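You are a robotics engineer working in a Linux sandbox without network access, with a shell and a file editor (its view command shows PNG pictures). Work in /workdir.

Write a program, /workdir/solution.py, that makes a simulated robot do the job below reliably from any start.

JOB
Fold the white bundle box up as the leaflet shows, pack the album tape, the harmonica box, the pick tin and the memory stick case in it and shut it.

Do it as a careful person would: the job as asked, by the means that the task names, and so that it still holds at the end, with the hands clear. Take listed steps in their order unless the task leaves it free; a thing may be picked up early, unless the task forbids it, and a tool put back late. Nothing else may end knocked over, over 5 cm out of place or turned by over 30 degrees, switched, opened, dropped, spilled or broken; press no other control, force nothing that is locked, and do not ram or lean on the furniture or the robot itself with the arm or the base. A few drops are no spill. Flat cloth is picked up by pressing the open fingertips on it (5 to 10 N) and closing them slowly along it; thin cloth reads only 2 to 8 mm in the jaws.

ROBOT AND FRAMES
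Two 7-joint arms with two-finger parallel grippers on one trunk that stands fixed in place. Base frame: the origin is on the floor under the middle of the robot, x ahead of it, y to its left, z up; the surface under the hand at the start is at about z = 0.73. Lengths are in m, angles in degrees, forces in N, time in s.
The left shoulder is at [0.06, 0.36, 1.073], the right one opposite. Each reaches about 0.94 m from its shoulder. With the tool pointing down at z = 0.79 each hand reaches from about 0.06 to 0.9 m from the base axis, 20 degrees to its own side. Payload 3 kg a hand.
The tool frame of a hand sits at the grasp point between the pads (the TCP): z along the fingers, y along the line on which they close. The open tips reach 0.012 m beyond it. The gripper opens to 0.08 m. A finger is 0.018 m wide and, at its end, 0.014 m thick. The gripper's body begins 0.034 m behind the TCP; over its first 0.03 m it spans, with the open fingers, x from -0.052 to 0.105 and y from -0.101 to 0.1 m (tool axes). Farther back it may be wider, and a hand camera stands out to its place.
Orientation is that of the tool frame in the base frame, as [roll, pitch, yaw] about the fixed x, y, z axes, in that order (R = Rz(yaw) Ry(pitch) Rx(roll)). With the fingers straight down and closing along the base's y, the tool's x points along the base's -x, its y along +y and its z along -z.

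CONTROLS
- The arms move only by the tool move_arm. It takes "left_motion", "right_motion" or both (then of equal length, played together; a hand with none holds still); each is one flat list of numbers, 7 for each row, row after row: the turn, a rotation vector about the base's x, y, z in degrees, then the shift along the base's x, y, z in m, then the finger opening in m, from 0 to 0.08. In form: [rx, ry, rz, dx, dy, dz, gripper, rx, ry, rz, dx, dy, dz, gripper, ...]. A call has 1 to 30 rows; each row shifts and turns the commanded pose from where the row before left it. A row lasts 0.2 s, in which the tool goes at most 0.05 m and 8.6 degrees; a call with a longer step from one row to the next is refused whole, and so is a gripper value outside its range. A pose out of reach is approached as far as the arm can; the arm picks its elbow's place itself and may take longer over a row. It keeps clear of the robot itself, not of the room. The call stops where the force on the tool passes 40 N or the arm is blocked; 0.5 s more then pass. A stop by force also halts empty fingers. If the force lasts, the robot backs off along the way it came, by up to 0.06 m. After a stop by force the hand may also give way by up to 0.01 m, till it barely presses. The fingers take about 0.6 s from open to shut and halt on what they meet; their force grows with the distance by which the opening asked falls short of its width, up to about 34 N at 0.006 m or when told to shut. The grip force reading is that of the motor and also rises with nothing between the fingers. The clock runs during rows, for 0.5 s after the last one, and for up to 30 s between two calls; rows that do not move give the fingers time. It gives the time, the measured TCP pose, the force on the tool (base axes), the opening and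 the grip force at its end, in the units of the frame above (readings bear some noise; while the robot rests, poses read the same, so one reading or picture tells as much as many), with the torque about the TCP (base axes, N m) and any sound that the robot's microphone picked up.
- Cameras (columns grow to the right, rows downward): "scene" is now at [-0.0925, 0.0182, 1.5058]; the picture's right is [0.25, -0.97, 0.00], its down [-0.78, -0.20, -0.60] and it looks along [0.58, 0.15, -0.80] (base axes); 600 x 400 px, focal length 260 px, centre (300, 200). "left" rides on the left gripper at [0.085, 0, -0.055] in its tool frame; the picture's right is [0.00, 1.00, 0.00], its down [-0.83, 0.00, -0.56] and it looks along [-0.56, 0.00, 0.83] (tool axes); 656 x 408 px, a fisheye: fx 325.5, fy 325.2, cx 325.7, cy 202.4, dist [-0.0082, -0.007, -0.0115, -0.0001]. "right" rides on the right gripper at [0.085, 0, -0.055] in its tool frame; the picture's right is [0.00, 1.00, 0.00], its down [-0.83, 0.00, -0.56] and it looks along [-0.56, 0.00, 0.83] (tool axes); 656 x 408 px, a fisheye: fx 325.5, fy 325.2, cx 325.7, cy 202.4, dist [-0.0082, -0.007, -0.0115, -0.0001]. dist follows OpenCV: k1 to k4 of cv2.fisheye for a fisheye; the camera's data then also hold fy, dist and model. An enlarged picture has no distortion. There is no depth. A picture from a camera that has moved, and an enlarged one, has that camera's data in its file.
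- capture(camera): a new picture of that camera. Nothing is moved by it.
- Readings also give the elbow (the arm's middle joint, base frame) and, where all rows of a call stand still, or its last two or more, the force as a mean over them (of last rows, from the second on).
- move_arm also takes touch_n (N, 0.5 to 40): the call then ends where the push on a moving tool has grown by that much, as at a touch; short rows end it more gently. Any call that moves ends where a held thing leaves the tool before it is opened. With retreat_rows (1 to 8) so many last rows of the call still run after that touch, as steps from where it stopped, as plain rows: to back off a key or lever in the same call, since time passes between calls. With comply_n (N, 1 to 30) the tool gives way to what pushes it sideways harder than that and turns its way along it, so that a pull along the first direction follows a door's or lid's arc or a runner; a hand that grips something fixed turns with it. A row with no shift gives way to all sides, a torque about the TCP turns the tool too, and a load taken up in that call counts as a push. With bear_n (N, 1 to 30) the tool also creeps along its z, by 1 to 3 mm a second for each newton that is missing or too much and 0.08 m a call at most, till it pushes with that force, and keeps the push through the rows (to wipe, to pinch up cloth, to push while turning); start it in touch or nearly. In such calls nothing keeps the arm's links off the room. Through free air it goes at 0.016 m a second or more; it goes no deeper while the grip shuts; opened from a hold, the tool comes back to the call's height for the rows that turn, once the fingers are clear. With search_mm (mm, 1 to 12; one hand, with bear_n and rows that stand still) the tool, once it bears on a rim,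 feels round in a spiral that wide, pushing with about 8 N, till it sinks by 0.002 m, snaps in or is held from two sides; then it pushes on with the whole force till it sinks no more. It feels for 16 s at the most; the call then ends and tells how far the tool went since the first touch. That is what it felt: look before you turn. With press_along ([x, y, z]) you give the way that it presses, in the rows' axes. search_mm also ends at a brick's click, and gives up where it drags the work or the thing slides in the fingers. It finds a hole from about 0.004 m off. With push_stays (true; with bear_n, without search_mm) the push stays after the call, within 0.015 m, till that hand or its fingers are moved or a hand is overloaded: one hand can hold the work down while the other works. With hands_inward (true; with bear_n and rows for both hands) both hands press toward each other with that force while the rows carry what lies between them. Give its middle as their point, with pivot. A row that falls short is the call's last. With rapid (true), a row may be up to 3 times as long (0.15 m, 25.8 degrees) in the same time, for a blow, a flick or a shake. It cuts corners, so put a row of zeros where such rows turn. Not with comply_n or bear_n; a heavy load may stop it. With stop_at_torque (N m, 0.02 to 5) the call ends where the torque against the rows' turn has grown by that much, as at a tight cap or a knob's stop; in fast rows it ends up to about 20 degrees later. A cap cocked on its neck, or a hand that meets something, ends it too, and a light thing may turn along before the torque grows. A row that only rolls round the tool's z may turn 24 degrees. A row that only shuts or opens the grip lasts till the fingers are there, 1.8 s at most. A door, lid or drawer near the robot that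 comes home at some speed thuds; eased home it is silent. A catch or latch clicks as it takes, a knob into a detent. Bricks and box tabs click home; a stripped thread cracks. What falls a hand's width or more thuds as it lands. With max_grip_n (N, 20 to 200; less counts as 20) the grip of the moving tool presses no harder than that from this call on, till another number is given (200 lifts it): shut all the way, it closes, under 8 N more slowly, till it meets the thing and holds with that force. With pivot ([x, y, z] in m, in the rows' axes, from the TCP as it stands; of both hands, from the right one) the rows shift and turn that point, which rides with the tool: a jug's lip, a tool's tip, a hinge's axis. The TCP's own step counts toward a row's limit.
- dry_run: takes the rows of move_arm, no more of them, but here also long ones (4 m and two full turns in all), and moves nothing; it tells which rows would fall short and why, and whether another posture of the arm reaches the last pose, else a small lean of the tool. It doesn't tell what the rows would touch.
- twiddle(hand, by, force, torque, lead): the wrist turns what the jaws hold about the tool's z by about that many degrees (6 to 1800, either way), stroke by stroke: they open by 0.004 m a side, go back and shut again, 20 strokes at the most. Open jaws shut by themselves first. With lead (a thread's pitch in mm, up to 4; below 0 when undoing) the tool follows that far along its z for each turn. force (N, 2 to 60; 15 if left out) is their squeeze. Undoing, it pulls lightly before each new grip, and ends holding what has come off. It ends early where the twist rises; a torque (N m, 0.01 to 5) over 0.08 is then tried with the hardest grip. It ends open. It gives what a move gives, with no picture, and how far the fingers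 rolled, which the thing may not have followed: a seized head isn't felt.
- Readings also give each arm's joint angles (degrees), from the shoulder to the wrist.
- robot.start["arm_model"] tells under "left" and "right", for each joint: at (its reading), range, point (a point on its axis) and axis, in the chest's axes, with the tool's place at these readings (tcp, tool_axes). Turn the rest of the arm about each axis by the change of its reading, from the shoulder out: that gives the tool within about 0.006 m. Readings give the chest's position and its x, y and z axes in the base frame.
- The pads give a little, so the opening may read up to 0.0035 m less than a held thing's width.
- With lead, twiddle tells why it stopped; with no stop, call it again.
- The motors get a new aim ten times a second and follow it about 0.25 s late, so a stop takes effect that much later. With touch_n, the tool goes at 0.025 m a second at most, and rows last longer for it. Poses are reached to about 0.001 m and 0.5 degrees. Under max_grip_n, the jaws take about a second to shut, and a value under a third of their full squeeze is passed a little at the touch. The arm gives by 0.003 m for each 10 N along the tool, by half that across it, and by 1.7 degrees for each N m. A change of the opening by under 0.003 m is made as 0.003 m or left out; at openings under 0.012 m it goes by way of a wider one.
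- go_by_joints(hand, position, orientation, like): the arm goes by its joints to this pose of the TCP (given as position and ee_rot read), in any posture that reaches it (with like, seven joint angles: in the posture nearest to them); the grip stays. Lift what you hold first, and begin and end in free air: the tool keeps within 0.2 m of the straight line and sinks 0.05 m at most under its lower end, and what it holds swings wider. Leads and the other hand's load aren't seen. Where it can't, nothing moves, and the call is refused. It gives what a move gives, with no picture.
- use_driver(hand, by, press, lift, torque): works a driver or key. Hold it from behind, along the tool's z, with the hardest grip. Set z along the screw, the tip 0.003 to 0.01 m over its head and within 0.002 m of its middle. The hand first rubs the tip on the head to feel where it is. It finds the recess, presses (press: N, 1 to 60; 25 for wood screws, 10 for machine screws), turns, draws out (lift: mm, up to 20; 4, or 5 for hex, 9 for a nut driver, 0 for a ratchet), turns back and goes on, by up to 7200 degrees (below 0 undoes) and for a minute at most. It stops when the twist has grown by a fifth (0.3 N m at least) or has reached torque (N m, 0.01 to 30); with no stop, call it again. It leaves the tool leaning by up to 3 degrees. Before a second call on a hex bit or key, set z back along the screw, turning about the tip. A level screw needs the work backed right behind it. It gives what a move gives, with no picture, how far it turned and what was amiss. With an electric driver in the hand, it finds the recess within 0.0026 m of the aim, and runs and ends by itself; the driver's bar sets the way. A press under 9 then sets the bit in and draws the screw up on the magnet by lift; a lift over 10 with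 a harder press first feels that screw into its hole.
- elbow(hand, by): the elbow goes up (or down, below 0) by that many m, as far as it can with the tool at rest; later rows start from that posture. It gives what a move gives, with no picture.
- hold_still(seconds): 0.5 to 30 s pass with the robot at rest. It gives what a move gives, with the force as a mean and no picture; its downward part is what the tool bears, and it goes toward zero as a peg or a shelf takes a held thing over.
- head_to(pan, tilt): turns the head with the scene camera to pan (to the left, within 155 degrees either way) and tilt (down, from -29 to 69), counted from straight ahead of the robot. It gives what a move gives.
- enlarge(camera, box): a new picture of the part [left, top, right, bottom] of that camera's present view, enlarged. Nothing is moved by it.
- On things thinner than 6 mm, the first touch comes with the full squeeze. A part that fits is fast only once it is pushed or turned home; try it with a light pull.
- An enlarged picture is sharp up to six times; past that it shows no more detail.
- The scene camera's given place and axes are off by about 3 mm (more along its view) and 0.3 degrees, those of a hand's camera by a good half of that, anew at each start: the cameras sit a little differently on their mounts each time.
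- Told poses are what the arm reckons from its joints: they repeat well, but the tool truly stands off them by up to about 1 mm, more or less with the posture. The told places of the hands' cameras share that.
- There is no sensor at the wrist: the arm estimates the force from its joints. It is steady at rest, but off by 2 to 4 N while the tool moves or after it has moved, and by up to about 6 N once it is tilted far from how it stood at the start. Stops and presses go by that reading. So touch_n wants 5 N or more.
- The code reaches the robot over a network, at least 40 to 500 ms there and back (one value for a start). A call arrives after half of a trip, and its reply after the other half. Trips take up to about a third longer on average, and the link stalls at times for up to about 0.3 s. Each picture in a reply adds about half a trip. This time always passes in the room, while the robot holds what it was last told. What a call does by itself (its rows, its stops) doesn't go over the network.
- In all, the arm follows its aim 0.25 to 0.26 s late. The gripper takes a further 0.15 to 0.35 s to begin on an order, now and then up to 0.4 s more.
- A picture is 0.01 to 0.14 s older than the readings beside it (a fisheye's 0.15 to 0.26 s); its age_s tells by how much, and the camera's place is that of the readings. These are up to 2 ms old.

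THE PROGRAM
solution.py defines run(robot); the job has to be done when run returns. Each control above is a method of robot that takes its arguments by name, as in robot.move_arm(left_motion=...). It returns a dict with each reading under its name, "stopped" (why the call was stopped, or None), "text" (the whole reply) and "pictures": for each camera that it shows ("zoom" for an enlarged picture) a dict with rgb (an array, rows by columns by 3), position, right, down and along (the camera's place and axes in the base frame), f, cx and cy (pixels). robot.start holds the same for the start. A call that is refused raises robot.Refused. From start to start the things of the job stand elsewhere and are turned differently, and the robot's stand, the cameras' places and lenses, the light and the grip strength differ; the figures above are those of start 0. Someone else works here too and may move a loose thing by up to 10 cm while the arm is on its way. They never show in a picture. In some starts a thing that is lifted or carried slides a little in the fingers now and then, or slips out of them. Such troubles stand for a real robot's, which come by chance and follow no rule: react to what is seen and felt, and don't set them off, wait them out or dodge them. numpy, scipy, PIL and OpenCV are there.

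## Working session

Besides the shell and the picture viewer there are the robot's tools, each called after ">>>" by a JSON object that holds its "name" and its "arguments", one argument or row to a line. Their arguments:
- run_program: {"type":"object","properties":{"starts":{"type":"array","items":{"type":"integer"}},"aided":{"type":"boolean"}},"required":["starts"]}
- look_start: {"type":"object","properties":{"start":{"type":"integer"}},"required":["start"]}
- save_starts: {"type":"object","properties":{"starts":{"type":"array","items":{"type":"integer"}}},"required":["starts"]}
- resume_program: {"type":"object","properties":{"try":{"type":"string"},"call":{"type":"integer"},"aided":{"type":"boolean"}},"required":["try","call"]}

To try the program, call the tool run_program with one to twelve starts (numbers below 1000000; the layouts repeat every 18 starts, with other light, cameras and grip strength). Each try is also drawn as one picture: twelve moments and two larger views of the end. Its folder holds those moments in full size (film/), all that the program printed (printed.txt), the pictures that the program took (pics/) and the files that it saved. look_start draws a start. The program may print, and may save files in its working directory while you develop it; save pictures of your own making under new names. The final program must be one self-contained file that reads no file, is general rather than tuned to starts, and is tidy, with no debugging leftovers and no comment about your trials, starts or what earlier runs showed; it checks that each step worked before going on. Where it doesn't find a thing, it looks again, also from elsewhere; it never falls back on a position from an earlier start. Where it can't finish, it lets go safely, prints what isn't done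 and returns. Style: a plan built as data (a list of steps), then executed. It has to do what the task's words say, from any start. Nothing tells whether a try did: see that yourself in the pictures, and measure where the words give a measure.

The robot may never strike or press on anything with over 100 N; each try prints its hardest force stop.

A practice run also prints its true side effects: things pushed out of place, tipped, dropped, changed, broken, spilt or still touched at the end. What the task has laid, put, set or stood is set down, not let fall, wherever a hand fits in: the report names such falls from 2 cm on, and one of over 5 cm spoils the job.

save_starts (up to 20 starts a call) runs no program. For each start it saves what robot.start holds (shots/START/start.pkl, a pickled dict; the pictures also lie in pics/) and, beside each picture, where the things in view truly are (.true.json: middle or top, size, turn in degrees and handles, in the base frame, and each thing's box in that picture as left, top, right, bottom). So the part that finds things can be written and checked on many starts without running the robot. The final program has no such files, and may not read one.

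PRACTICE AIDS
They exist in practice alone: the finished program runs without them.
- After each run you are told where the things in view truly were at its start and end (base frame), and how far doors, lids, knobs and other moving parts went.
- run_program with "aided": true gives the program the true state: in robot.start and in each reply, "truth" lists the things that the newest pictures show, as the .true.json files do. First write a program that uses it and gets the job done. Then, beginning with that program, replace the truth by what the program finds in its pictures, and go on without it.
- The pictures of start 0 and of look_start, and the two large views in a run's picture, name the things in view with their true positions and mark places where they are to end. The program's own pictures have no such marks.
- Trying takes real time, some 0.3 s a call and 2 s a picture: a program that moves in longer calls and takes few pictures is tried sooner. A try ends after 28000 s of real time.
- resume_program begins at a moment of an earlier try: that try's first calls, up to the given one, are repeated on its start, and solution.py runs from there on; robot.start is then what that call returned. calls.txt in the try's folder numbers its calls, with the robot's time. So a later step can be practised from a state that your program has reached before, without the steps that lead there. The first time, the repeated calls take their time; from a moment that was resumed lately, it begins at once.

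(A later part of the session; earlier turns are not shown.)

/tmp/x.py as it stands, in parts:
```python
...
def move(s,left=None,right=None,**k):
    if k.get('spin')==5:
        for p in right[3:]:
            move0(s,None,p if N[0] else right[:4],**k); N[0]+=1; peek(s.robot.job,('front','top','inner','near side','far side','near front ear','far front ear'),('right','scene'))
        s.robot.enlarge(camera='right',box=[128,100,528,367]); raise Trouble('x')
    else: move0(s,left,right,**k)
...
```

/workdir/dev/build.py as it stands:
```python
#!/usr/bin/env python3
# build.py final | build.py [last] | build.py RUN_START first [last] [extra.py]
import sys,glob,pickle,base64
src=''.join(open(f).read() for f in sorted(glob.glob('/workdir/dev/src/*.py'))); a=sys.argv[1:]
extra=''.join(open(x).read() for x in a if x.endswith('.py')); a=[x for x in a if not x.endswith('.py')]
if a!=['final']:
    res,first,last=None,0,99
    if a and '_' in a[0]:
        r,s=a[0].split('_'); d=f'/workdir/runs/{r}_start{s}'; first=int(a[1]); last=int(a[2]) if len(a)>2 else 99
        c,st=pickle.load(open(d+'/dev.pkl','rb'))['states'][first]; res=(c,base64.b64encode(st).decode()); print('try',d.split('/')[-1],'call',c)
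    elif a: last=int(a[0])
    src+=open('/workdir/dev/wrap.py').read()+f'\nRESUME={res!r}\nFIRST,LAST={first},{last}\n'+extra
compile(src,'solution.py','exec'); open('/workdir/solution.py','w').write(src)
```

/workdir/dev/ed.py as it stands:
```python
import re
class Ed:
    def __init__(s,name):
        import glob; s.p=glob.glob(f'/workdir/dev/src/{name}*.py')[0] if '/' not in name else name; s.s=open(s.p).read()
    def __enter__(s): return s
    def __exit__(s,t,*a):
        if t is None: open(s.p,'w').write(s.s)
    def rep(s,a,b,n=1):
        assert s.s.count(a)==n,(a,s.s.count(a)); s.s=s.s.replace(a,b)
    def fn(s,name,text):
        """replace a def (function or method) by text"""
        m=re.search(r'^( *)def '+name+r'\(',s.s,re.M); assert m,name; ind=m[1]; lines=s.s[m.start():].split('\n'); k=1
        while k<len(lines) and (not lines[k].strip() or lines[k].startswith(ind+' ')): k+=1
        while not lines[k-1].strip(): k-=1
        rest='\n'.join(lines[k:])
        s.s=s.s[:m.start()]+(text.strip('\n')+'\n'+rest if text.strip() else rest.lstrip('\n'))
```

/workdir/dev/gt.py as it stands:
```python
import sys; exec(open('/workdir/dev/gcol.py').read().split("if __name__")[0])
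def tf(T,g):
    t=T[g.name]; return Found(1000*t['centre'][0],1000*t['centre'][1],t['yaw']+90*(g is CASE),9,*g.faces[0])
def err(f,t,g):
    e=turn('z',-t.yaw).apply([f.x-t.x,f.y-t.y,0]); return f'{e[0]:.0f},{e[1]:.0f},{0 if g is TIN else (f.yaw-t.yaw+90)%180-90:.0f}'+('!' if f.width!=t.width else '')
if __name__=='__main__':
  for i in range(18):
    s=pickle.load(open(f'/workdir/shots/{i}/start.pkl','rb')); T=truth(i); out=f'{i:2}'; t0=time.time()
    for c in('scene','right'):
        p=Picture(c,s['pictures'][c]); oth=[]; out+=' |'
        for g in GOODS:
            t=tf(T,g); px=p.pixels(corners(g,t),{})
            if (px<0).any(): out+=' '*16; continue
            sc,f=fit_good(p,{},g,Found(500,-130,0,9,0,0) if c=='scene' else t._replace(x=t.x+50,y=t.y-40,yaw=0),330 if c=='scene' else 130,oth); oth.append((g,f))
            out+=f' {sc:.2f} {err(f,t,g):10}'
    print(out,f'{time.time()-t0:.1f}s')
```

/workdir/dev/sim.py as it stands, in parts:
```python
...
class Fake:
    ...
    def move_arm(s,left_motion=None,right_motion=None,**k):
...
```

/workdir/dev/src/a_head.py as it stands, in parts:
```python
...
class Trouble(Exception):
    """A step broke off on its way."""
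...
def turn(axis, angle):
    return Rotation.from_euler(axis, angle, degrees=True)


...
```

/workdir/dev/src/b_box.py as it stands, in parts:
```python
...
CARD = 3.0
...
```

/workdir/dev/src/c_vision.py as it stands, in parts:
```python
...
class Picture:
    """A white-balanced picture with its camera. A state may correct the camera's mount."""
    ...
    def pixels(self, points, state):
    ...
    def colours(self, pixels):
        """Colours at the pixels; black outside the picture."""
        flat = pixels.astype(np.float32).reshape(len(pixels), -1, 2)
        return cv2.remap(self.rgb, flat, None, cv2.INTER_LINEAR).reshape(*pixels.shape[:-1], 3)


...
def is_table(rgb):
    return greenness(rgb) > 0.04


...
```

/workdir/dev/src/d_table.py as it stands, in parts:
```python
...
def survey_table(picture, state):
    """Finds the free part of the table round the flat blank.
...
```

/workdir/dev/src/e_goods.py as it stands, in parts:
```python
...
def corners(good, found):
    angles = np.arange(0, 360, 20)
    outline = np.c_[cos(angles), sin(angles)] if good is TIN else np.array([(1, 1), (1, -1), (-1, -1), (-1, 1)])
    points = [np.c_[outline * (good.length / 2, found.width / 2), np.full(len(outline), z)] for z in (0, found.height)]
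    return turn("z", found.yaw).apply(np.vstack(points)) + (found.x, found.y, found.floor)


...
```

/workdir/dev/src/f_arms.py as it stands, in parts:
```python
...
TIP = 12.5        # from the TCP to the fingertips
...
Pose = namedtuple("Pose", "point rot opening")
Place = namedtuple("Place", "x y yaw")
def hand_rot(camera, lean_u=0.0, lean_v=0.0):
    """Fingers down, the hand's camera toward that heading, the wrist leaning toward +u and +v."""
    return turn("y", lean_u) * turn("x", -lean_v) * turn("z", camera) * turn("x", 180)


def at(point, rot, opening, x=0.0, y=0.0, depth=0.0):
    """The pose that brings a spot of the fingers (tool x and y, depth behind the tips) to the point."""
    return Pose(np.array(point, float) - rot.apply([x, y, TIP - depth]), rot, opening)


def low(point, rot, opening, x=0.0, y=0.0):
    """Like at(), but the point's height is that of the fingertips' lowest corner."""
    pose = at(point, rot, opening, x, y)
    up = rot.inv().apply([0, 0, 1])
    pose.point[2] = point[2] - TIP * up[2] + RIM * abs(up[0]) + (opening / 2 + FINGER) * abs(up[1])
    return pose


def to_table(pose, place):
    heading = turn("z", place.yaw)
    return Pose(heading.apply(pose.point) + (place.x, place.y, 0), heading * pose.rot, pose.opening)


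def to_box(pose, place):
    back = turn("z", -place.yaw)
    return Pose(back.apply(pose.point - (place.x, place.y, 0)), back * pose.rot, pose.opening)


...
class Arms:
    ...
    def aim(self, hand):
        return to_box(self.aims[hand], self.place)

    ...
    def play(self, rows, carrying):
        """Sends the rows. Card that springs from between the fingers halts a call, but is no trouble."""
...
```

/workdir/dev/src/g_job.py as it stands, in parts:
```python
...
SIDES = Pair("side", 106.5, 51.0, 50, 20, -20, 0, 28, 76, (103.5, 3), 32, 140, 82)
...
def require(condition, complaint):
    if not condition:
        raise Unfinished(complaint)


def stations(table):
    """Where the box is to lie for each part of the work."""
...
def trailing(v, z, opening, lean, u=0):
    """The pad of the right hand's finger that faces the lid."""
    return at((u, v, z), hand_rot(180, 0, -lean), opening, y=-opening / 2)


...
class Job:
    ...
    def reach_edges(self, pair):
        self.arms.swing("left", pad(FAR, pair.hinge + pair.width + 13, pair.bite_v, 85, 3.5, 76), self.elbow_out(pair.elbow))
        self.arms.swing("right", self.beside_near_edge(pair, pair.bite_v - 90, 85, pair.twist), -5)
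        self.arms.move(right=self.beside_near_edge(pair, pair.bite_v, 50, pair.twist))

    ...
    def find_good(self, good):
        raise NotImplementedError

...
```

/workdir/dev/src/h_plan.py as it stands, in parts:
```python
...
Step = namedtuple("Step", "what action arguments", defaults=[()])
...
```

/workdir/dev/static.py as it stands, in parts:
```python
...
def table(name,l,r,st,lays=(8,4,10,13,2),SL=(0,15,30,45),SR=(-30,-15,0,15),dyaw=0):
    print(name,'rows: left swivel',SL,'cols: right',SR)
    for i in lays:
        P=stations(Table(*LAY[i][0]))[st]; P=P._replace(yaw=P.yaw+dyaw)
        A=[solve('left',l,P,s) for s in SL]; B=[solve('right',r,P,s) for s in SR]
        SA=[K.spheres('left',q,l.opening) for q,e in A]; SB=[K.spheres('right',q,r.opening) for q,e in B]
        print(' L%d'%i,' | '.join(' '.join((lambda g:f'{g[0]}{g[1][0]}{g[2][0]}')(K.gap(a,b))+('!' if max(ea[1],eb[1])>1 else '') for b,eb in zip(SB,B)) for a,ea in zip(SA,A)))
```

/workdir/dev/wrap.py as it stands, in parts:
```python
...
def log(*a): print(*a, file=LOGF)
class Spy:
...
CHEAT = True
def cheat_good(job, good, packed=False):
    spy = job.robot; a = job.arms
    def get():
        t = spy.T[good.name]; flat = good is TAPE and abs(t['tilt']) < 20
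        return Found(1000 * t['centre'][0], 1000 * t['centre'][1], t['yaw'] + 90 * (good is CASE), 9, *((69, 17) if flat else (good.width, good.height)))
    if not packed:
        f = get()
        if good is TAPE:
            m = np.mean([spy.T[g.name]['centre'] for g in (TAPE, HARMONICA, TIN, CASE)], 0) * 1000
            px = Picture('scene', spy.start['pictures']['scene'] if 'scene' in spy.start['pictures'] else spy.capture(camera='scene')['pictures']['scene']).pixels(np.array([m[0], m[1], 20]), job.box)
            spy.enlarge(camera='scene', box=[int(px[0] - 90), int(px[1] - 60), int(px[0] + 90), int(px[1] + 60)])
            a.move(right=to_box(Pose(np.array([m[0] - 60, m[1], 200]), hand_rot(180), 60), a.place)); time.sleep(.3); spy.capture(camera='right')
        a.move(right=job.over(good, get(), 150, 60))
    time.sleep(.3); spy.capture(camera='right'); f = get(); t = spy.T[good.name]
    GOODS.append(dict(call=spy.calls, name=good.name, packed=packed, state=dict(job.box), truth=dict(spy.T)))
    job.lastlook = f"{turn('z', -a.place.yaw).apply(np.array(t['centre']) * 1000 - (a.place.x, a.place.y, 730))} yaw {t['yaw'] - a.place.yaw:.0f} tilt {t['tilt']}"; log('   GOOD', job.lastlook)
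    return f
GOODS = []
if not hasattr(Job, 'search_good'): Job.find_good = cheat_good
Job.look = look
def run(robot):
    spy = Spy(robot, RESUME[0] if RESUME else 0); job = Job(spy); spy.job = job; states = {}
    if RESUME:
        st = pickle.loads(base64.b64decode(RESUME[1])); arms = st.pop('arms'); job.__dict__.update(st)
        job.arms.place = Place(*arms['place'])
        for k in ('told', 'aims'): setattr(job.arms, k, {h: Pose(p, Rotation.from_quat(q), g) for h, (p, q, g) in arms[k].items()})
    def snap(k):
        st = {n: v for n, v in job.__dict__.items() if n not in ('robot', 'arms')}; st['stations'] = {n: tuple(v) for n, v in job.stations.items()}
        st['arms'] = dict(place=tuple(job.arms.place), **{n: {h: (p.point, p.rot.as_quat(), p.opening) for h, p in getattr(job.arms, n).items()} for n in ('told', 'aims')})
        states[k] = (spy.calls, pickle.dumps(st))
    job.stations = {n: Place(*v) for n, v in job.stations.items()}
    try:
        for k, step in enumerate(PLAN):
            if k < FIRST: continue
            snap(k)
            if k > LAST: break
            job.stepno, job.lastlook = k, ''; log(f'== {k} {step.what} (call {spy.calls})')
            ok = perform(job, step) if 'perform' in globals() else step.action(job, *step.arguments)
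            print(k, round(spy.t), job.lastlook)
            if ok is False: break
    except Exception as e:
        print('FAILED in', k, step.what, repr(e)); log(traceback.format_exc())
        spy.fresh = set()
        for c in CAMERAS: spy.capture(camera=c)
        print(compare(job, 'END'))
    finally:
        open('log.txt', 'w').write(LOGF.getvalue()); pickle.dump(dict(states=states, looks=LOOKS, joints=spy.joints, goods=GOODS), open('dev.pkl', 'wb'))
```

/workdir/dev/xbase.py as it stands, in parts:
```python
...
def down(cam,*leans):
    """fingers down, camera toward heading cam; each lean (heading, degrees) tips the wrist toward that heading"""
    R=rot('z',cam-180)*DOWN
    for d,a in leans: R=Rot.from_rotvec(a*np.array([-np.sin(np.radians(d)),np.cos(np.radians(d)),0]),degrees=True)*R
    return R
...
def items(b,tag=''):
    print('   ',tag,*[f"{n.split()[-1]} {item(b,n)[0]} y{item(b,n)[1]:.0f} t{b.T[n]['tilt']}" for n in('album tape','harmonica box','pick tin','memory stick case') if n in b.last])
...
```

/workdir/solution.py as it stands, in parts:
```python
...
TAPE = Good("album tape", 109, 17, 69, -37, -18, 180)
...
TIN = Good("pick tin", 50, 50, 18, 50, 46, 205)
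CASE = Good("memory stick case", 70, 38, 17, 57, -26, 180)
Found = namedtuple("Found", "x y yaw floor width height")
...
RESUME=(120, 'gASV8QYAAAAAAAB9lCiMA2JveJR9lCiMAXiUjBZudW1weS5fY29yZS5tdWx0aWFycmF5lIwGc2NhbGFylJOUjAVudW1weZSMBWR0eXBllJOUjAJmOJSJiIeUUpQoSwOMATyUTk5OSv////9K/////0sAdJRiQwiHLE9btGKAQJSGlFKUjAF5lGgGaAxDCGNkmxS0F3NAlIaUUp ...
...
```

```bash
cd /workdir/dev; export OMP_NUM_THREADS=1; python - <<'E'
from ed import Ed
with Ed('e_') as e:
    e.rep('EPS','0.1'); e.rep('LAM * ','')
    e.fn('likeness','''
def likeness(picture, good):
    """How much each pixel speaks for the thing. Glare and white print do so a little."""
    rgb = cv2.GaussianBlur(picture.rgb, (0, 0), 0.8)
    hue, saturation, value = cv2.split(cv2.cvtColor(rgb, cv2.COLOR_RGB2HSV))

    def tinted(middle, span, least):
        return (abs((hue - middle + 180) % 360 - 180) < span) * np.clip((saturation - least) / 0.08, 0, 1) * (value > 8)

    glare = 0.25 * ((value > 140) & (saturation < 0.25))
    if good is not TAPE:
        return np.maximum(tinted(*good.hue, 0.2), glare)
    felt = (abs(hue - 215) < 15) & (abs(saturation - 0.2) < 0.1) & (value > 40)
    felt_saturation, felt_value = np.median([saturation[felt], value[felt]], 1) if felt.sum() > 500 else (0.2, 90)
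    dark = np.clip((0.65 - value / felt_value) / 0.15, 0, 1) * (value > 8) * ~is_table(rgb) * (1 - tinted(25, 20, 0.45))
    if picture.camera != "scene":
        dark[FINGER_ROW:] = 0
    return np.max([tinted(*good.hue, felt_saturation + 0.03), dark, 0.7 * tinted(335, 35, 0.4), glare], 0)
''')
    e.rep('likeness(picture.rgb, good)','likeness(picture, good)')
    e.rep('''on which the goods stand
''','''on which the goods stand
FINGER_ROW = 272  # below this row a hand's camera sees the fingers
''')
with Ed('f_') as e:
    e.rep('hold=0, carrying=False):','hold=0, carrying=False, **guard):')
    e.rep('self.play(rows + [last] * hold, carrying)','self.play(rows + [last] * hold, carrying, guard)')
    e.rep('def play(self, rows, carrying):','def play(self, rows, carrying, guard):')
    e.rep('self.robot.move_arm(**motions)','self.robot.move_arm(**motions, **guard)')
with Ed('g_') as e:
    e.rep('self.box, self.stations = {}, {}','self.box, self.stations, self.goods, self.white = {}, {}, {}, {}\n        self.grip = None')
    e.fn('picture','''
    def picture(self, camera, white=None):
        return Picture(camera, self.robot.capture(camera=camera)["pictures"][camera], white)
''')
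    e.rep('''        self.stations = stations(survey_table(scene, self.box))
''','''        table = survey_table(scene, self.box)
        self.stations = stations(table)
        for good in GOODS:
            guess = Found((table.edge + table.leaflet) / 2, table.board - 140, 0, FELT, 0, 0)
            self.goods[good] = fit_good(scene, self.box, good, guess, 270, self.goods.items(), good.faces[:1])[1]
''')
    e.rep('''        self.reach_edges(SIDES)
        pictures +=''','''        self.white = {picture.camera: picture.white for picture in pictures}
        self.reach_edges(SIDES)
        pictures +=''')
    a=e.s.index('    def find_good('); b=e.s.index('    # -------- shutting')
    e.s=e.s[:a]+'''    def see_good(self, good, camera="right", span=130):
        """Looks for a thing within span of where it was last seen, and tells whether it is there."""
        time.sleep(0.3)
        picture, found = self.picture(camera, self.white[camera]), self.goods[good]
        others = [(other, self.goods[other]) for other in GOODS[:GOODS.index(good)]]
        for _ in range(2):
            score, found = fit_good(picture, self.box, good, found, span, others)
            floor = self.floor_under(good, found, picture)
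            if score < 0.85 or floor == found.floor:
                break
            found, span = found._replace(floor=floor), 30
        if score >= 0.85:
            self.goods[good] = found
        return score >= 0.85

    def floor_under(self, good, found, picture):
        if np.all(abs(self.in_box(corners(good, found).mean(0)))[:2] < (106, 86)):
            return CARD
        around = corners(good._replace(length=good.length + 30), found._replace(width=found.width + 30, floor=0, height=0))
        return 0 if is_table(picture.colours(picture.pixels(around, self.box))).mean() > 0.7 else FELT

    def in_box(self, points):
        return to_box(Pose(points, Rotation.identity(), 0), self.arms.place).point

    def search_good(self, good):
        """Looks for a thing from several places high over the board and the box."""
        last, box = self.goods[good], self.arms.place
        for x, y in ((last.x, last.y), (box.x, box.y - 130), (box.x - 110, box.y - 280), (box.x, box.y - 400)):
            self.arms.move(right=to_box(Pose(np.array([min(x, box.x + 40), y, 250]), hand_rot(180), 60), box))
            if self.see_good(good, "right", 300) or self.see_good(good, "scene", 300):
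                return
        raise Trouble(f"the {good.name} is not seen")

    def over(self, good, z, opening):
        """The right hand ready to grip a thing, at that height over the table."""
        found = self.goods[good]
        heading = 200 if good is TIN else (found.yaw - 140) % 180 + 140
        return to_box(Pose(np.array([found.x, found.y, z]), hand_rot(heading), opening), self.arms.place)

    def come_over(self, good):
        """Brings the open hand over a thing, and follows the thing if it has moved."""
        rise = 70
        for _ in range(6):
            before = self.goods[good]
            z = TIP + max(62, before.floor + before.height + 20) + rise
            self.arms.move(right=self.over(good, z, min(80, before.width + 30)))
            if not self.see_good(good):
                self.search_good(good)
                rise = 70
            elif rise == 0 and np.hypot(*np.subtract(self.goods[good], before)[:2]) < 8:
                return
            else:
                rise = 0
        raise Trouble(f"the {good.name} is not seen clearly")

    def pick(self, good):
        """Grips a thing from above and lifts it. The grip is the TCP's height over its underside."""
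        arms, found = self.arms, self.goods[good]
        grip = TIP + (found.height - 20 if found.height > 40 else found.height / 2 - 1)
        opening = min(80, found.width + (12 if found.floor == CARD else 26))
        arms.move(right=self.over(good, arms.aim("right").point[2] - 5, opening))
        arms.move(right=self.over(good, found.floor + grip, opening), step=5, touch_n=9)
        arms.move(right=self.over(good, found.floor + grip, found.width - 8), hold=3)
        if abs(arms.pose("right").opening - found.width) > 4:
            raise Trouble(f"the {good.name} is not between the fingers")
        self.grip = (good, grip)
        arms.move(right=self.over(good, 71 + grip, found.width - 8), step=20, carrying=True)

    def carry_over(self, good, v):
        """Brings the held thing over its place, and gives the u at which the hand has to set it down."""
        arms, found, grip = self.arms, self.goods[good], self.grip[1]
        pose = Pose(np.array([good.u, v, 71 + grip]), hand_rot(good.camera), found.width - 8)
        arms.move(right=pose, step=25, carrying=True)
        if arms.pose("right").opening < found.width - 4:
            raise Trouble(f"the {good.name} has slipped out")
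        time.sleep(0.3)
        x, y, _ = to_table(pose, arms.place).point
        held = found._replace(x=x, y=y, yaw=arms.place.yaw, floor=71)
        score, held = fit_good(self.picture("right", self.white["right"]), self.box, good, held, 36, faces=[held[4:]])
        slid = self.in_box(np.array([held.x, held.y, 0]))[:2] - (good.u, v)
        return good.u - slid[0] * (score > 0.6 and abs(slid[1]) < 6 + 0.5 * abs(slid[0]))

    def lower(self, pose):
        """Lowers the held thing till it stands, at the pose or on something a little higher."""
        try:
            self.arms.move(right=pose, step=5, spin=2, carrying=True, touch_n=9)
        except Trouble:
            if self.arms.pose("right").point[2] > pose.point[2] + 26:
                raise
        self.grip = None

    def set_down(self, good):
        arms, width, grip = self.arms, self.goods[good].width, self.grip[1]
        pose = Pose(np.array([self.carry_over(good, good.v), good.v, 66 + grip]), hand_rot(good.camera), width - 8)
        arms.move(right=pose, carrying=True)
        self.lower(pose._replace(point=pose.point - (0, 0, 66 - CARD)))
        arms.move(right=arms.aim("right")._replace(opening=width + 7), hold=2)
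        arms.move(right=pose._replace(point=pose.point + (0, 0, 40), opening=width + 7), step=15)

    def lay_down(self, good):
        """Stands the tape aslant in the box, lowers it onto its face with one finger and slides it forward."""
        def slanting(z, lean, opening=self.goods[good].width - 8):
            return at((u, 5, z), hand_rot(180, 0, -lean), opening, y=-self.goods[good].width / 2, depth=TIP - grip)

        def behind(v, z):
            return Pose(np.array([u, v, z]), hand_rot(180), 0)

        arms, grip = self.arms, self.grip[1]
        u = self.carry_over(good, 13)
        arms.move(right=slanting(66, 5), carrying=True)
        self.lower(slanting(CARD - 0.5, 21))
        arms.move(right=slanting(CARD, 21, 70), hold=1)
        arms.move(right=trailing(-53, 26, 70, 8, u), step=4, spin=3)
        arms.move(right=[behind(-10, 90)._replace(opening=70), behind(65, 90), behind(65, 27)])
        arms.move(right=behind(good.v + 45, 25), step=6)
        arms.move(right=[behind(good.v + 50, 30), behind(good.v + 50, 110), behind(good.v, 130)._replace(opening=60)])

    def is_packed(self, good):
        u, v, z = self.in_box(corners(good, self.goods[good])).T
        return abs(u).max() < 103 and v.min() > -74 and v.max() < 84 and z.max() < 50

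    def pack(self, good):
        self.come_over(good)
        if self.is_packed(good):
            return
        self.pick(good)
        (self.lay_down if self.goods[good].height > 40 else self.set_down)(good)
        x, y, _ = to_table(Pose(np.array([good.u, good.v, 0]), Rotation.identity(), 0), self.arms.place).point
        self.goods[good] = self.goods[good]._replace(x=x, y=y, floor=CARD)
        require(self.see_good(good, span=60) and self.is_packed(good), f"the {good.name} does not lie in the box")

'''+e.s[b:]
E
cat > /tmp/wrapgoods.py <<'E'
E
python - <<'E'
import re
s=open('/workdir/dev/wrap.py').read()
a=s.index('def cheat_good'); b=s.index('Job.look = look')
s=s[:a]+'''FITS = []
fit_good0 = fit_good
def fit_good(picture, state, good, guess, span, others=(), faces=None):
    others = list(others); t0 = time.process_time(); sc, f = fit_good0(picture, state, good, guess, span, others, faces); t = SPY.T.get(good.name); out = ''
    if t:
        yaw = t['yaw'] + 90 * (good is CASE); e = turn('z', -yaw).apply([f.x - 1000 * t['centre'][0], f.y - 1000 * t['centre'][1], f.floor + f.height / 2 - 1000 * t['centre'][2] + 730])
        out = f'err {e} yaw {0 if good is TIN else (f.yaw - yaw + 90) % 180 - 90:.0f} tilt {t["tilt"]}'
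    log(f'   FIT {SPY.calls} {good.name[:5]} {picture.camera} score {sc:.2f} w{f.width} fl{f.floor:.0f} jump {np.hypot(f.x - guess.x, f.y - guess.y):.0f} {out} {time.process_time() - t0:.1f}s')
    FITS.append(dict(call=SPY.calls, camera=picture.camera, data={k: v for k, v in picture.data.items() if k != 'rgb'}, white=picture.white, state=dict(state), good=good.name, guess=tuple(guess), span=span, others=[(g.name, tuple(x)) for g, x in others], faces=faces, truth=t))
    return sc, f
'''+s[b:]
s=s.replace("    spy = Spy(robot, RESUME[0] if RESUME else 0);","    global SPY\n    SPY = spy = Spy(robot, RESUME[0] if RESUME else 0);").replace('goods=GOODS','fits=FITS')
s=s.replace("st['stations'] = {n: tuple(v) for n, v in job.stations.items()}","st['stations'] = {n: tuple(v) for n, v in job.stations.items()}; st['goods'] = {g.name: tuple(v) for g, v in job.goods.items()}; st['grip'] = None")
s=s.replace("    job.stations = {n: Place(*v) for n, v in job.stations.items()}","    job.stations = {n: Place(*v) for n, v in job.stations.items()}; job.goods = {g: Found(*job.goods[g.name]) for g in GOODS if g.name in job.goods}")
open('/workdir/dev/wrap.py','w').write(s)
E
cat > /tmp/packonly.py <<'E'
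def park(job):
    job.arms.move(low((80, 200, 170), hand_rot(180), 60), low((-120, -120, 130), hand_rot(180), 60))
def tries(job, good):
    for k in range(3):
        try: job.pack(good); return
        except Trouble as e:
            print('  trouble', e); log('   TROUBLE', e); p = job.arms.pose('right'); job.grip = None
            job.arms.move(right=[p._replace(opening=min(80, p.opening + 10)), Pose(np.r_[p.point[:2], 150], p.rot, 70)])
PLAN = PLAN[:3] + [Step('park', park)] + [Step(g.name, tries, (g,)) for g in GOODS]
E
python build.py /tmp/packonly.py
```

```text
(no output)
```

>>> {"name": "run_program", "arguments": {
  "starts": [8,0,1,10],
  "aided": true
}}

```text
start 8: the program ran to its end; ended at 214 s after 146 calls; force stops 0; side effects: goods picks was dropped, not set down; harmonica box was let fall 5 cm into its place; pick tin was let fall 7 cm into its place; picture: runs/098_start8/film.png
truly, at the start (base frame, m): white bundle box middle [0.561, 0.267, 0.731], turned -2.0 degrees; album tape middle [0.572, -0.175, 0.773], turned -173.0 degrees; white bundle box inside top [0.562, 0.269, 0.733], turned -2.0 degrees; harmonica box middle [0.561, -0.085, 0.751], turned -173.0 degrees; pick tin middle [0.599, 0.005, 0.748], turned -173.0 degrees; memory stick case middle [0.505, -0.007, 0.747], turned -173.0 degrees; bundle goods board middle [0.56, -0.08, 0.742], turned -173.0 degrees; white bundle box front wall middle [0.558, 0.155, 0.731], turned to -0.0 degrees (shut 90.0, open 0.0); white bundle box wall top middle [0.557, 0.126, 0.731], turned to -0.0 degrees (shut 90.0, open 0.0); white bundle box left side middle [0.429, 0.271, 0.731], turned to 0.0 degrees (shut 90.0, open 0.0); white bundle box back wall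 middle [0.565, 0.379, 0.731], turned to -0.0 degrees (shut 90.0, open 0.0); white bundle box right side middle [0.694, 0.263, 0.731], turned to 0.0 degrees (shut 90.0, open 0.0); white bundle box inner wall middle [0.556, 0.097, 0.731], turned to -0.0 degrees (shut 90.0, open 0.0); white bundle box left front ear middle [0.426, 0.158, 0.731], turned to -0.0 degrees (shut 90.0, open 0.0); white bundle box right front ear middle [0.69, 0.15, 0.731], turned to -0.0 degrees (shut 90.0, open 0.0); white bundle box left back ear middle [0.433, 0.383, 0.731], turned to 0.0 degrees (shut 90.0, open 0.0)
truly, at the end (base frame, m): white bundle box middle [0.516, 0.305, 0.731], turned 0.0 degrees; album tape middle [0.48, 0.293, 0.741], turned -179.0 degrees; white bundle box inside top [0.516, 0.307, 0.733], turned 0.0 degrees; harmonica box middle [0.485, 0.325, 0.762], turned -179.0 degrees; pick tin middle [0.574, 0.262, 0.742], turned -168.0 degrees; memory stick case middle [0.505, -0.007, 0.747], turned -173.0 degrees; bundle goods board middle [0.56, -0.08, 0.742], turned -173.0 degrees; white bundle box right lid wing middle [0.637, 0.528, 0.732], turned to 0.2 degrees (shut 90.0, open 0.0); white bundle box lid middle [0.515, 0.524, 0.732], turned to -0.0 degrees (shut 90.0, open 0.0); white bundle box right back ear middle [0.648, 0.417, 0.732], turned to 0.0 degrees (shut 90.0, open 0.0); white bundle box back wall middle [0.516, 0.417, 0.732], turned to 0.0 degrees (shut 90.0, open 0.0); white bundle box inner wall middle [0.517, 0.135, 0.732], turned to 0.0 degrees (shut 90.0, open 0.0); white bundle box lid flap middle [0.515, 0.627, 0.732], turned to 0.2 degrees (shut 90.0, open 0.0); white bundle box wall top middle [0.516, 0.164, 0.732], turned to 0.3 degrees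 (shut 90.0, open 0.0); white bundle box front wall middle [0.516, 0.193, 0.732], turned to 0.1 degrees (shut 90.0, open 0.0); white bundle box left lid wing middle [0.394, 0.527, 0.732], turned to 0.2 degrees (shut 90.0, open 0.0)
truly, parts that move: white bundle box front wall turns from 90 (shut) to 0 (open) degrees: -0 at the start, -0 to 0.1 on the way, 0.1 at the end; white bundle box wall top turns from 90 (shut) to 0 (open) degrees: -0 at the start, -0 to 0.3 on the way, 0.3 at the end; white bundle box left side turns from 90 (shut) to 0 (open) degrees: 0 at the start, 0 to 0 on the way, 0 at the end; white bundle box back wall turns from 90 (shut) to 0 (open) degrees: -0 at the start, -0 to -0 on the way, 0 at the end; white bundle box right side turns from 90 (shut) to 0 (open) degrees: 0 at the start, 0 to 0 on the way, 0 at the end; white bundle box inner wall turns from 90 (shut) to 0 (open) degrees: -0 at the start, -0 to -0 on the way, 0 at the end; white bundle box left front ear turns from 90 (shut) to 0 (open) degrees: -0 at the start, -0 to 0.1 on the way, 0.1 at the end; white bundle box right front ear turns from 90 (shut) to 0 (open) degrees: -0 at the start, -0 to 0.1 on the way, 0.1 at the end
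0 0 
1 21 err -0.3 -1.4 yaw 0.2/0
2 30 
3 34 
  trouble the right hand fell short of its pose
  trouble the right hand fell short of its pose
  trouble the right hand fell short of its pose
4 96 
  trouble the right hand fell short of its pose
  trouble the harmonica box is not seen
  trouble the harmonica box is not seen
5 155 
  trouble the right hand fell short of its pose
6 178 
  trouble the memory stick case is not between the fingers
  trouble the memory stick case is not between the fingers
  trouble the memory stick case is not between the fingers
7 214

start 0: the program ran to its end; ended at 82 s after 54 calls; force stops 0; side effects: none; picture: runs/098_start0/film.png
truly, at the start (base frame, m): white bundle box middle [0.558, 0.235, 0.731], turned 19.0 degrees; album tape middle [0.609, -0.096, 0.773], turned -91.0 degrees; white bundle box inside top [0.558, 0.236, 0.733], turned 19.0 degrees; harmonica box middle [0.519, -0.094, 0.751], turned -91.0 degrees; pick tin middle [0.435, -0.041, 0.748], turned -91.0 degrees; memory stick case middle [0.433, -0.136, 0.747], turned -91.0 degrees; bundle goods board middle [0.514, -0.093, 0.742], turned -91.0 degrees; white bundle box back wall middle [0.522, 0.341, 0.731], turned to -0.0 degrees (shut 90.0, open 0.0); white bundle box right back ear middle [0.647, 0.383, 0.731], turned to 0.0 degrees (shut 90.0, open 0.0); white bundle box right side middle [0.683, 0.278, 0.731], turned to 0.0 degrees (shut 90.0, open 0.0); white bundle box lid middle [0.487, 0.442, 0.731], turned to 0.0 degrees (shut 90.0, open 0.0); white bundle box left back ear middle [0.397, 0.298, 0.731], turned to 0.0 degrees (shut 90.0, open 0.0); white bundle box right lid wing middle [0.602, 0.485, 0.731], turned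 to 0.0 degrees (shut 90.0, open 0.0); white bundle box left side middle [0.433, 0.192, 0.731], turned to 0.0 degrees (shut 90.0, open 0.0); white bundle box front wall middle [0.595, 0.128, 0.731], turned to -0.0 degrees (shut 90.0, open 0.0); white bundle box left lid wing middle [0.371, 0.406, 0.731], turned to 0.0 degrees (shut 90.0, open 0.0)
truly, at the end (base frame, m): white bundle box middle [0.528, 0.256, 0.731], turned 2.0 degrees; album tape middle [0.497, 0.243, 0.741], turned 176.0 degrees; white bundle box inside top [0.528, 0.257, 0.733], turned 2.0 degrees; harmonica box middle [0.519, -0.094, 0.751], turned -91.0 degrees; white bundle box back wall middle [0.524, 0.368, 0.731], turned to 0.0 degrees (shut 90.0, open 0.0); white bundle box left side middle [0.396, 0.25, 0.732], turned to 0.0 degrees (shut 90.0, open 0.0); white bundle box left back ear middle [0.392, 0.362, 0.732], turned to 0.0 degrees (shut 90.0, open 0.0); white bundle box right lid wing middle [0.641, 0.483, 0.732], turned to 0.2 degrees (shut 90.0, open 0.0); white bundle box lid middle [0.519, 0.475, 0.731], turned to -0.0 degrees (shut 90.0, open 0.0); white bundle box front wall middle [0.533, 0.143, 0.731], turned to -0.0 degrees (shut 90.0, open 0.0); white bundle box left lid wing middle [0.398, 0.473, 0.732], turned to 0.1 degrees (shut 90.0, open 0.0); white bundle box left front ear middle [0.401, 0.138, 0.732], turned to 0.0 degrees (shut 90.0, open 0.0); white bundle box right back ear middle [0.656, 0.373, 0.732], turned to 0.0 degrees (shut 90.0, open 0.0); white bundle box right side middle [0.66, 0.261, 0.732], turned to 0.0 degrees (shut 90.0, open 0.0); white bundle box wall top middle [0.534, 0.115, 0.732], turned to 0.2 degrees (shut 90.0, open 0.0); white bundle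 box lid flap middle [0.515, 0.577, 0.732], turned to 0.3 degrees (shut 90.0, open 0.0)
truly, parts that move: white bundle box back wall turns from 90 (shut) to 0 (open) degrees: -0 at the start, -0 to -0 on the way, 0 at the end; white bundle box right back ear turns from 90 (shut) to 0 (open) degrees: 0 at the start, 0 to 0 on the way, 0 at the end; white bundle box right side turns from 90 (shut) to 0 (open) degrees: 0 at the start, 0 to 0.1 on the way, 0 at the end; white bundle box lid turns from 90 (shut) to 0 (open) degrees: 0 at the start, 0 to 0 on the way, -0 at the end; white bundle box left back ear turns from 90 (shut) to 0 (open) degrees: 0 at the start, 0 to 0 on the way, 0 at the end; white bundle box right lid wing turns from 90 (shut) to 0 (open) degrees: 0 at the start, 0 to 0.2 on the way, 0.2 at the end; white bundle box left side turns from 90 (shut) to 0 (open) degrees: 0 at the start, 0 to 0 on the way, 0 at the end; white bundle box front wall turns from 90 (shut) to 0 (open) degrees: -0 at the start, -0 to -0 on the way, -0 at the end
0 0 
1 26 err 0.7 -1.0 yaw 2.2/2
2 38 
3 43 
  trouble the right hand fell short of its pose
FAILED in 4 album tape Trouble('the right hand fell short of its pose')
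err -0.0 -0.6 yaw 2.2/2

start 1: the program ran to its end; ended at 70 s after 50 calls; force stops 0; side effects: none; picture: runs/098_start1/film.png
truly, at the start (base frame, m): white bundle box middle [0.453, 0.217, 0.731], turned 16.0 degrees; album tape middle [0.547, -0.146, 0.773], turned -92.0 degrees; white bundle box inside top [0.453, 0.219, 0.733], turned 16.0 degrees; harmonica box middle [0.457, -0.143, 0.751], turned -92.0 degrees; pick tin middle [0.374, -0.091, 0.748], turned -92.0 degrees; memory stick case middle [0.371, -0.186, 0.747], turned -92.0 degrees; white bundle box right side middle [0.58, 0.254, 0.731], turned to 0.0 degrees (shut 90.0, open 0.0); white bundle box right back ear middle [0.549, 0.361, 0.731], turned to 0.0 degrees (shut 90.0, open 0.0); box leaflet middle [0.773, 0.246, 0.863], turned -92.0 degrees; white bundle box back wall middle [0.422, 0.325, 0.731], turned to -0.0 degrees (shut 90.0, open 0.0); white bundle box right front ear middle [0.612, 0.146, 0.731], turned to -0.0 degrees (shut 90.0, open 0.0); white bundle box right lid wing middle [0.508, 0.465, 0.731], turned to 0.0 degrees (shut 90.0, open 0.0); white bundle box front wall middle [0.485, 0.109, 0.731], turned to -0.0 degrees (shut 90.0, open 0.0); white bundle box lid middle [0.392, 0.428, 0.731], turned to 0.0 degrees (shut 90.0, open 0.0); white bundle box wall top middle [0.493, 0.082, 0.731], turned to -0.0 degrees (shut 90.0, open 0.0); white bundle box inner wall middle [0.501, 0.054, 0.731], turned to -0.0 degrees (shut 90.0, open 0.0)
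truly, at the end (base frame, m): white bundle box middle [0.436, 0.201, 0.731], turned 1.0 degrees; album tape middle [0.438, 0.191, 0.741], turned 173.0 degrees; white bundle box inside top [0.436, 0.203, 0.733], turned 1.0 degrees; harmonica box middle [0.457, -0.143, 0.751], turned -92.0 degrees; pick tin middle [0.374, -0.091, 0.748], turned -92.0 degrees; memory stick case middle [0.37, -0.185, 0.747], turned -92.0 degrees; white bundle box back wall middle [0.434, 0.314, 0.731], turned to 0.0 degrees (shut 90.0, open 0.0); white bundle box left side middle [0.304, 0.198, 0.732], turned to 0.1 degrees (shut 90.0, open 0.0); white bundle box left back ear middle [0.302, 0.31, 0.732], turned to 0.0 degrees (shut 90.0, open 0.0); white bundle box front wall middle [0.439, 0.089, 0.732], turned to 0.0 degrees (shut 90.0, open 0.0); white bundle box right lid wing middle [0.553, 0.427, 0.732], turned to 0.3 degrees (shut 90.0, open 0.0); white bundle box right side middle [0.569, 0.205, 0.732], turned to 0.1 degrees (shut 90.0, open 0.0); white bundle box lid middle [0.431, 0.421, 0.732], turned to -0.0 degrees (shut 90.0, open 0.0); white bundle box left front ear middle [0.307, 0.086, 0.732], turned to 0.1 degrees (shut 90.0, open 0.0); white bundle box wall top middle [0.44, 0.06, 0.732], turned to 0.4 degrees (shut 90.0, open 0.0); white bundle box right back ear middle [0.566, 0.316, 0.732], turned to 0.0 degrees (shut 90.0, open 0.0)
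truly, parts that move: white bundle box right side turns from 90 (shut) to 0 (open) degrees: 0 at the start, 0 to 0.1 on the way, 0.1 at the end; white bundle box right back ear turns from 90 (shut) to 0 (open) degrees: 0 at the start, 0 to 0 on the way, 0 at the end; white bundle box back wall turns from 90 (shut) to 0 (open) degrees: -0 at the start, -0 to -0 on the way, 0 at the end; white bundle box right front ear turns from 90 (shut) to 0 (open) degrees: -0 at the start, -0 to 0.1 on the way, 0.1 at the end; white bundle box right lid wing turns from 90 (shut) to 0 (open) degrees: 0 at the start, 0 to 0.3 on the way, 0.3 at the end; white bundle box front wall turns from 90 (shut) to 0 (open) degrees: -0 at the start, -0 to -0 on the way, 0 at the end; white bundle box lid turns from 90 (shut) to 0 (open) degrees: 0 at the start, 0 to 0 on the way, -0 at the end; white bundle box wall top turns from 90 (shut) to 0 (open) degrees: -0 at the start, -0 to 0.4 on the way, 0.4 at the end
0 0 
1 22 err 0.5 -1.1 yaw 1.2/1
2 34 
3 38 
  trouble the right hand fell short of its pose
FAILED in 4 album tape Trouble('the right hand fell short of its pose')
err 0.7 -0.5 yaw 1.2/1

start 10: the program ran to its end; ended at 76 s after 48 calls; force stops 0; side effects: none; picture: runs/098_start10/film.png
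truly, at the start (base frame, m): white bundle box middle [0.561, 0.186, 0.731], turned 27.0 degrees; album tape middle [0.685, -0.1, 0.773], turned -74.0 degrees; white bundle box inside top [0.56, 0.188, 0.733], turned 27.0 degrees; harmonica box middle [0.599, -0.124, 0.751], turned -74.0 degrees; pick tin middle [0.503, -0.099, 0.748], turned -74.0 degrees; memory stick case middle [0.529, -0.19, 0.747], turned -74.0 degrees; bundle goods board middle [0.594, -0.125, 0.742], turned -74.0 degrees; white bundle box back wall middle [0.509, 0.286, 0.731], turned to -0.0 degrees (shut 90.0, open 0.0); white bundle box left side middle [0.444, 0.126, 0.731], turned to 0.0 degrees (shut 90.0, open 0.0); white bundle box left back ear middle [0.392, 0.225, 0.731], turned to 0.0 degrees (shut 90.0, open 0.0); white bundle box right side middle [0.678, 0.247, 0.731], turned to 0.0 degrees (shut 90.0, open 0.0); white bundle box right back ear middle [0.627, 0.346, 0.731], turned to 0.0 degrees (shut 90.0, open 0.0); white bundle box front wall middle [0.613, 0.087, 0.731], turned to -0.0 degrees (shut 90.0, open 0.0); white bundle box lid middle [0.46, 0.381, 0.731], turned to -0.0 degrees (shut 90.0, open 0.0); white bundle box wall top middle [0.626, 0.061, 0.731], turned to -0.0 degrees (shut 90.0, open 0.0); white bundle box left front ear middle [0.496, 0.026, 0.731], turned to -0.0 degrees (shut 90.0, open 0.0)
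truly, at the end (base frame, m): white bundle box middle [0.554, 0.247, 0.731], turned 1.0 degrees; album tape middle [0.52, 0.236, 0.741], turned -177.0 degrees; white bundle box inside top [0.554, 0.248, 0.733], turned 1.0 degrees; harmonica box middle [0.599, -0.124, 0.751], turned -74.0 degrees; white bundle box back wall middle [0.551, 0.359, 0.732], turned to 0.1 degrees (shut 90.0, open 0.0); white bundle box left side middle [0.422, 0.243, 0.732], turned to 0.1 degrees (shut 90.0, open 0.0); white bundle box left back ear middle [0.42, 0.355, 0.732], turned to 0.0 degrees (shut 90.0, open 0.0); white bundle box front wall middle [0.557, 0.134, 0.731], turned to -0.0 degrees (shut 90.0, open 0.0); white bundle box right lid wing middle [0.67, 0.472, 0.732], turned to 0.6 degrees (shut 90.0, open 0.0); white bundle box lid middle [0.549, 0.466, 0.732], turned to -0.1 degrees (shut 90.0, open 0.0); white bundle box right side middle [0.686, 0.25, 0.732], turned to 0.1 degrees (shut 90.0, open 0.0); white bundle box right back ear middle [0.683, 0.362, 0.732], turned to 0.1 degrees (shut 90.0, open 0.0); white bundle box left front ear middle [0.425, 0.131, 0.732], turned to 0.1 degrees (shut 90.0, open 0.0); white bundle box wall top middle [0.558, 0.106, 0.732], turned to 0.2 degrees (shut 90.0, open 0.0); white bundle box left lid wing middle [0.427, 0.466, 0.732], turned to 0.1 degrees (shut 90.0, open 0.0); white bundle box lid flap middle [0.546, 0.568, 0.732], turned to 0.2 degrees (shut 90.0, open 0.0)
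truly, parts that move: white bundle box back wall turns from 90 (shut) to 0 (open) degrees: -0 at the start, -0.1 to 0.1 on the way, 0.1 at the end; white bundle box left side turns from 90 (shut) to 0 (open) degrees: 0 at the start, 0 to 0.1 on the way, 0.1 at the end; white bundle box left back ear turns from 90 (shut) to 0 (open) degrees: 0 at the start, 0 to 0 on the way, 0 at the end; white bundle box right side turns from 90 (shut) to 0 (open) degrees: 0 at the start, 0 to 0.1 on the way, 0.1 at the end; white bundle box right back ear turns from 90 (shut) to 0 (open) degrees: 0 at the start, 0 to 0.1 on the way, 0.1 at the end; white bundle box front wall turns from 90 (shut) to 0 (open) degrees: -0 at the start, -0 to -0 on the way, -0 at the end; white bundle box lid turns from 90 (shut) to 0 (open) degrees: -0 at the start, -0.1 to 0.1 on the way, -0.1 at the end; white bundle box wall top turns from 90 (shut) to 0 (open) degrees: -0 at the start, -0 to 0.2 on the way, 0.2 at the end
0 0 
1 25 err -1.7 0.3 yaw 1.3/1
2 38 
3 42 
  trouble the right hand fell short of its pose
FAILED in 4 album tape Trouble('the right hand fell short of its pose')
err -1.4 -1.5 yaw 1.3/1
```

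```bash
cd /workdir/runs; sed -n '/== 3/,$p' 098_start0/log.txt | sed -E 's/ l p\[[^]]*\] f\[[^]]*\] g[0-9.\/-]+//' | cut -c1-220 | head -32; grep -h "FIT " 098_start8/log.txt | cut -c1-120 | head -30
```

```text
== 3 park (call 28)
   29 move t42.9 r p[-120.4 -120.9  142.2] f[ 0.6 -1.6 -0.2] g59.8/0 
== 4 album tape (call 29)
   30 move t45.8 r p[  65.3 -353.1  181. ] f[ 0.  -2.3  1. ] g46.7/0 
   FIT 31 album right score 1.30 w17 fl9 jump 4 err [1.  0.  0.5] yaw -1 tilt 90 0.5s
   32 move t48.3 r p[  67.4 -355.3  111.6] f[-0.1 -1.6 -0.1] g46.7/0 
   FIT 33 album right score 1.17 w17 fl9 jump 15 err [16.  -0.7  0.5] yaw 0 tilt 90 0.5s
   34 move t50.5 r p[  66.  -369.9  110.6] f[ 1.4 -1.4 -0.6] g46.7/0 
   FIT 35 album right score 1.06 w17 fl9 jump 23 err [39.  -0.3  0.5] yaw 1 tilt 90 0.5s
   36 move t52.5 r p[  64.3 -393.5  110.5] f[ 0.7 -1.3  0.5] g46.7/0 
   FIT 37 album right score 0.94 w17 fl9 jump 10 err [29.  -1.5  0.5] yaw -2 tilt 90 0.5s
   38 move t54.6 r p[  64.5 -384.   111.3] f[ 0.5 -0.1 -0.9] g46.7/0 
   FIT 39 album right score 0.91 w17 fl9 jump 4 err [25.  -1.6  0.5] yaw -2 tilt 90 0.5s
   40 move t57.2 r p[  64.7 -379.5  105.9] f[ 0.4 -0.3 -0.3] g42.9/0 
   41 move t59.3 r p[  64.7 -379.4   70.8] f[ 0.1 -1.5  0.2] g42.9/0 
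   42 move t61.5 r p[  64.8 -379.2   70.6] f[ 0.9 -1.8  0.3] g16.8/25 
   43 move t63.0 r p[  64.3 -379.4  133.1] f[-0.7 -0.2 -1. ] g16.8/25 
   44 move t67.5 r p[-38.9  12.2 132.9] f[ 0.6 -1.9 -0.8] g16.8/25 
   FIT 45 album right score 0.62 w17 fl71 jump 18 err [ 6.4 -1.2 -0.5] yaw -1 tilt 90 0.2s
   46 move t69.5 r p[-56.3   7.8 128.9] f[ 1.8 -1.4 -0.6] g16.8/26 
   47 move t73.0 r p[-55.8  -9.5  63.9] f[ 2.3  0.  -0.7] g16.8/24 
   48 move t75.0 r p[-57.   -9.5  65. ] f[ 1.6 -0.7 -0.5] g70.4/0 
   49 move t76.9 r p[-56.  -20.5  44.3] f[ 1.9 -0.7  0.4] g70.4/0 
   50 move t78.9 r p[-57.2  55.3  91.1] f[ 0.4 -0.3 -1. ] g0.0/27 right hand out of reach, approached as far as the arm can: row 6 (row 6: the arm would meet the other arm; short by 0.009 m and 0.
   TROUBLE the right hand fell short of its pose
   51 move t80.4 r p[-55.8  55.5  91.1] f[ 0.4 -0.7 -0.5] g30.1/0 right hand out of reach, approached as far as the arm can: row 2 (row 2: the arm would meet the other arm; short by 0.02 m and 0.0
Traceback (most recent call last):
  File "solution.py", line 1356, in tries
    try: job.pack(good); return
         ~~~~~~~~^^^^^^
  File "solution.py", line 1168, in pack
    (self.lay_down if self.goods[good].height > 40 else self.set_down)(good)
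```

```bash
cd /workdir/dev; grep -h "FIT " ../runs/098_start1/log.txt ../runs/098_start10/log.txt | grep album | cut -c1-120; cat > /tmp/v.py <<'E'
exec(open('/workdir/dev/gt.py').read().split("if __name__=='__main__':\n  for")[0])
def load(run):
    out=[]; d=pickle.load(open(f'/workdir/runs/{run}/dev.pkl','rb'))
    js={}
    for f in glob.glob(f'/workdir/runs/{run}/pics/*.json'):
        if 'true' not in f: js[f]=json.load(open(f))
    for r in d['fits']:
        c=[f for f in js if r['camera'] in f and np.allclose(js[f]['position'],r['data']['position'],atol=2e-4)]
        if not c: continue
        c=min(c,key=lambda f:abs(int(f.split('/')[-1][:3])-r['call']))
        r['picture']=Picture(r['camera'],{**r['data'],'rgb':np.asarray(Image.open(c[:-4]+'png').convert('RGB'))},r['white']); G={g.name:g for g in GOODS}
        r['good']=G[r['good']]; r['others']=[(G[n],Found(*x)) for n,x in r['others']]; r['guess']=Found(*r['guess']); r['run']=run; out.append(r)
    return out
E
cp /tmp/v.py gload.py; cat > /tmp/v.py <<'E'
exec(open('/workdir/dev/gload.py').read())
R=[r for s in(0,1,10) for r in [x for x in load(f'098_start{s}') if x['good'] is TAPE and x['camera']=='right'] if 1]
R=[r for k,r in enumerate(R) if r['guess'].floor>50 or k==0 or R[k-1]['run']!=r['run'] or k==1 or R[k-2]['run']!=r['run']]
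W=Image.new('RGB',(3*2*328,3*204*1))
for k,r in enumerate(R[:9]):
    p=r['picture']; im=Image.fromarray(np.clip(p.rgb*1.3,0,255).astype(np.uint8)).resize((328,204)); W.paste(im,((k%3)*656,(k//3)*204))
    W.paste(Image.fromarray((likeness(p,TAPE)*255).astype(np.uint8)).resize((328,204)),((k%3)*656+328,(k//3)*204))
W.save('/tmp/a.png')
E
python /tmp/v.py
```

```text
   FIT 0 album scene score 1.15 w17 fl9 jump 90 err [-0.9 -4.   0.5] yaw 1 tilt 90 0.4s
   FIT 31 album right score 1.07 w17 fl9 jump 4 err [ 2.  -0.9  0.5] yaw 0 tilt 90 0.5s
   FIT 33 album right score 1.16 w17 fl9 jump 31 err [33.  -0.8  0.5] yaw 0 tilt 90 0.5s
   FIT 35 album right score 0.97 w17 fl9 jump 1 err [32.1 -1.9  0.5] yaw -2 tilt 90 0.5s
   FIT 41 album right score 0.64 w17 fl71 jump 5 err [37.5 -0.4  0.5] yaw -2 tilt 90 0.2s
   FIT 0 album scene score 1.26 w17 fl9 jump 95 err [-4.3 -4.   0.5] yaw 0 tilt 90 0.3s
   FIT 31 album right score 1.34 w17 fl9 jump 6 err [ 1.  -0.3  0.5] yaw -1 tilt 90 0.5s
   FIT 33 album right score 1.42 w17 fl9 jump 1 err [2.2 0.4 0.5] yaw 0 tilt 90 0.5s
   FIT 39 album right score 0.82 w17 fl71 jump 2 err [ 4.7  0.3 -0.5] yaw 0 tilt 90 0.3s
```

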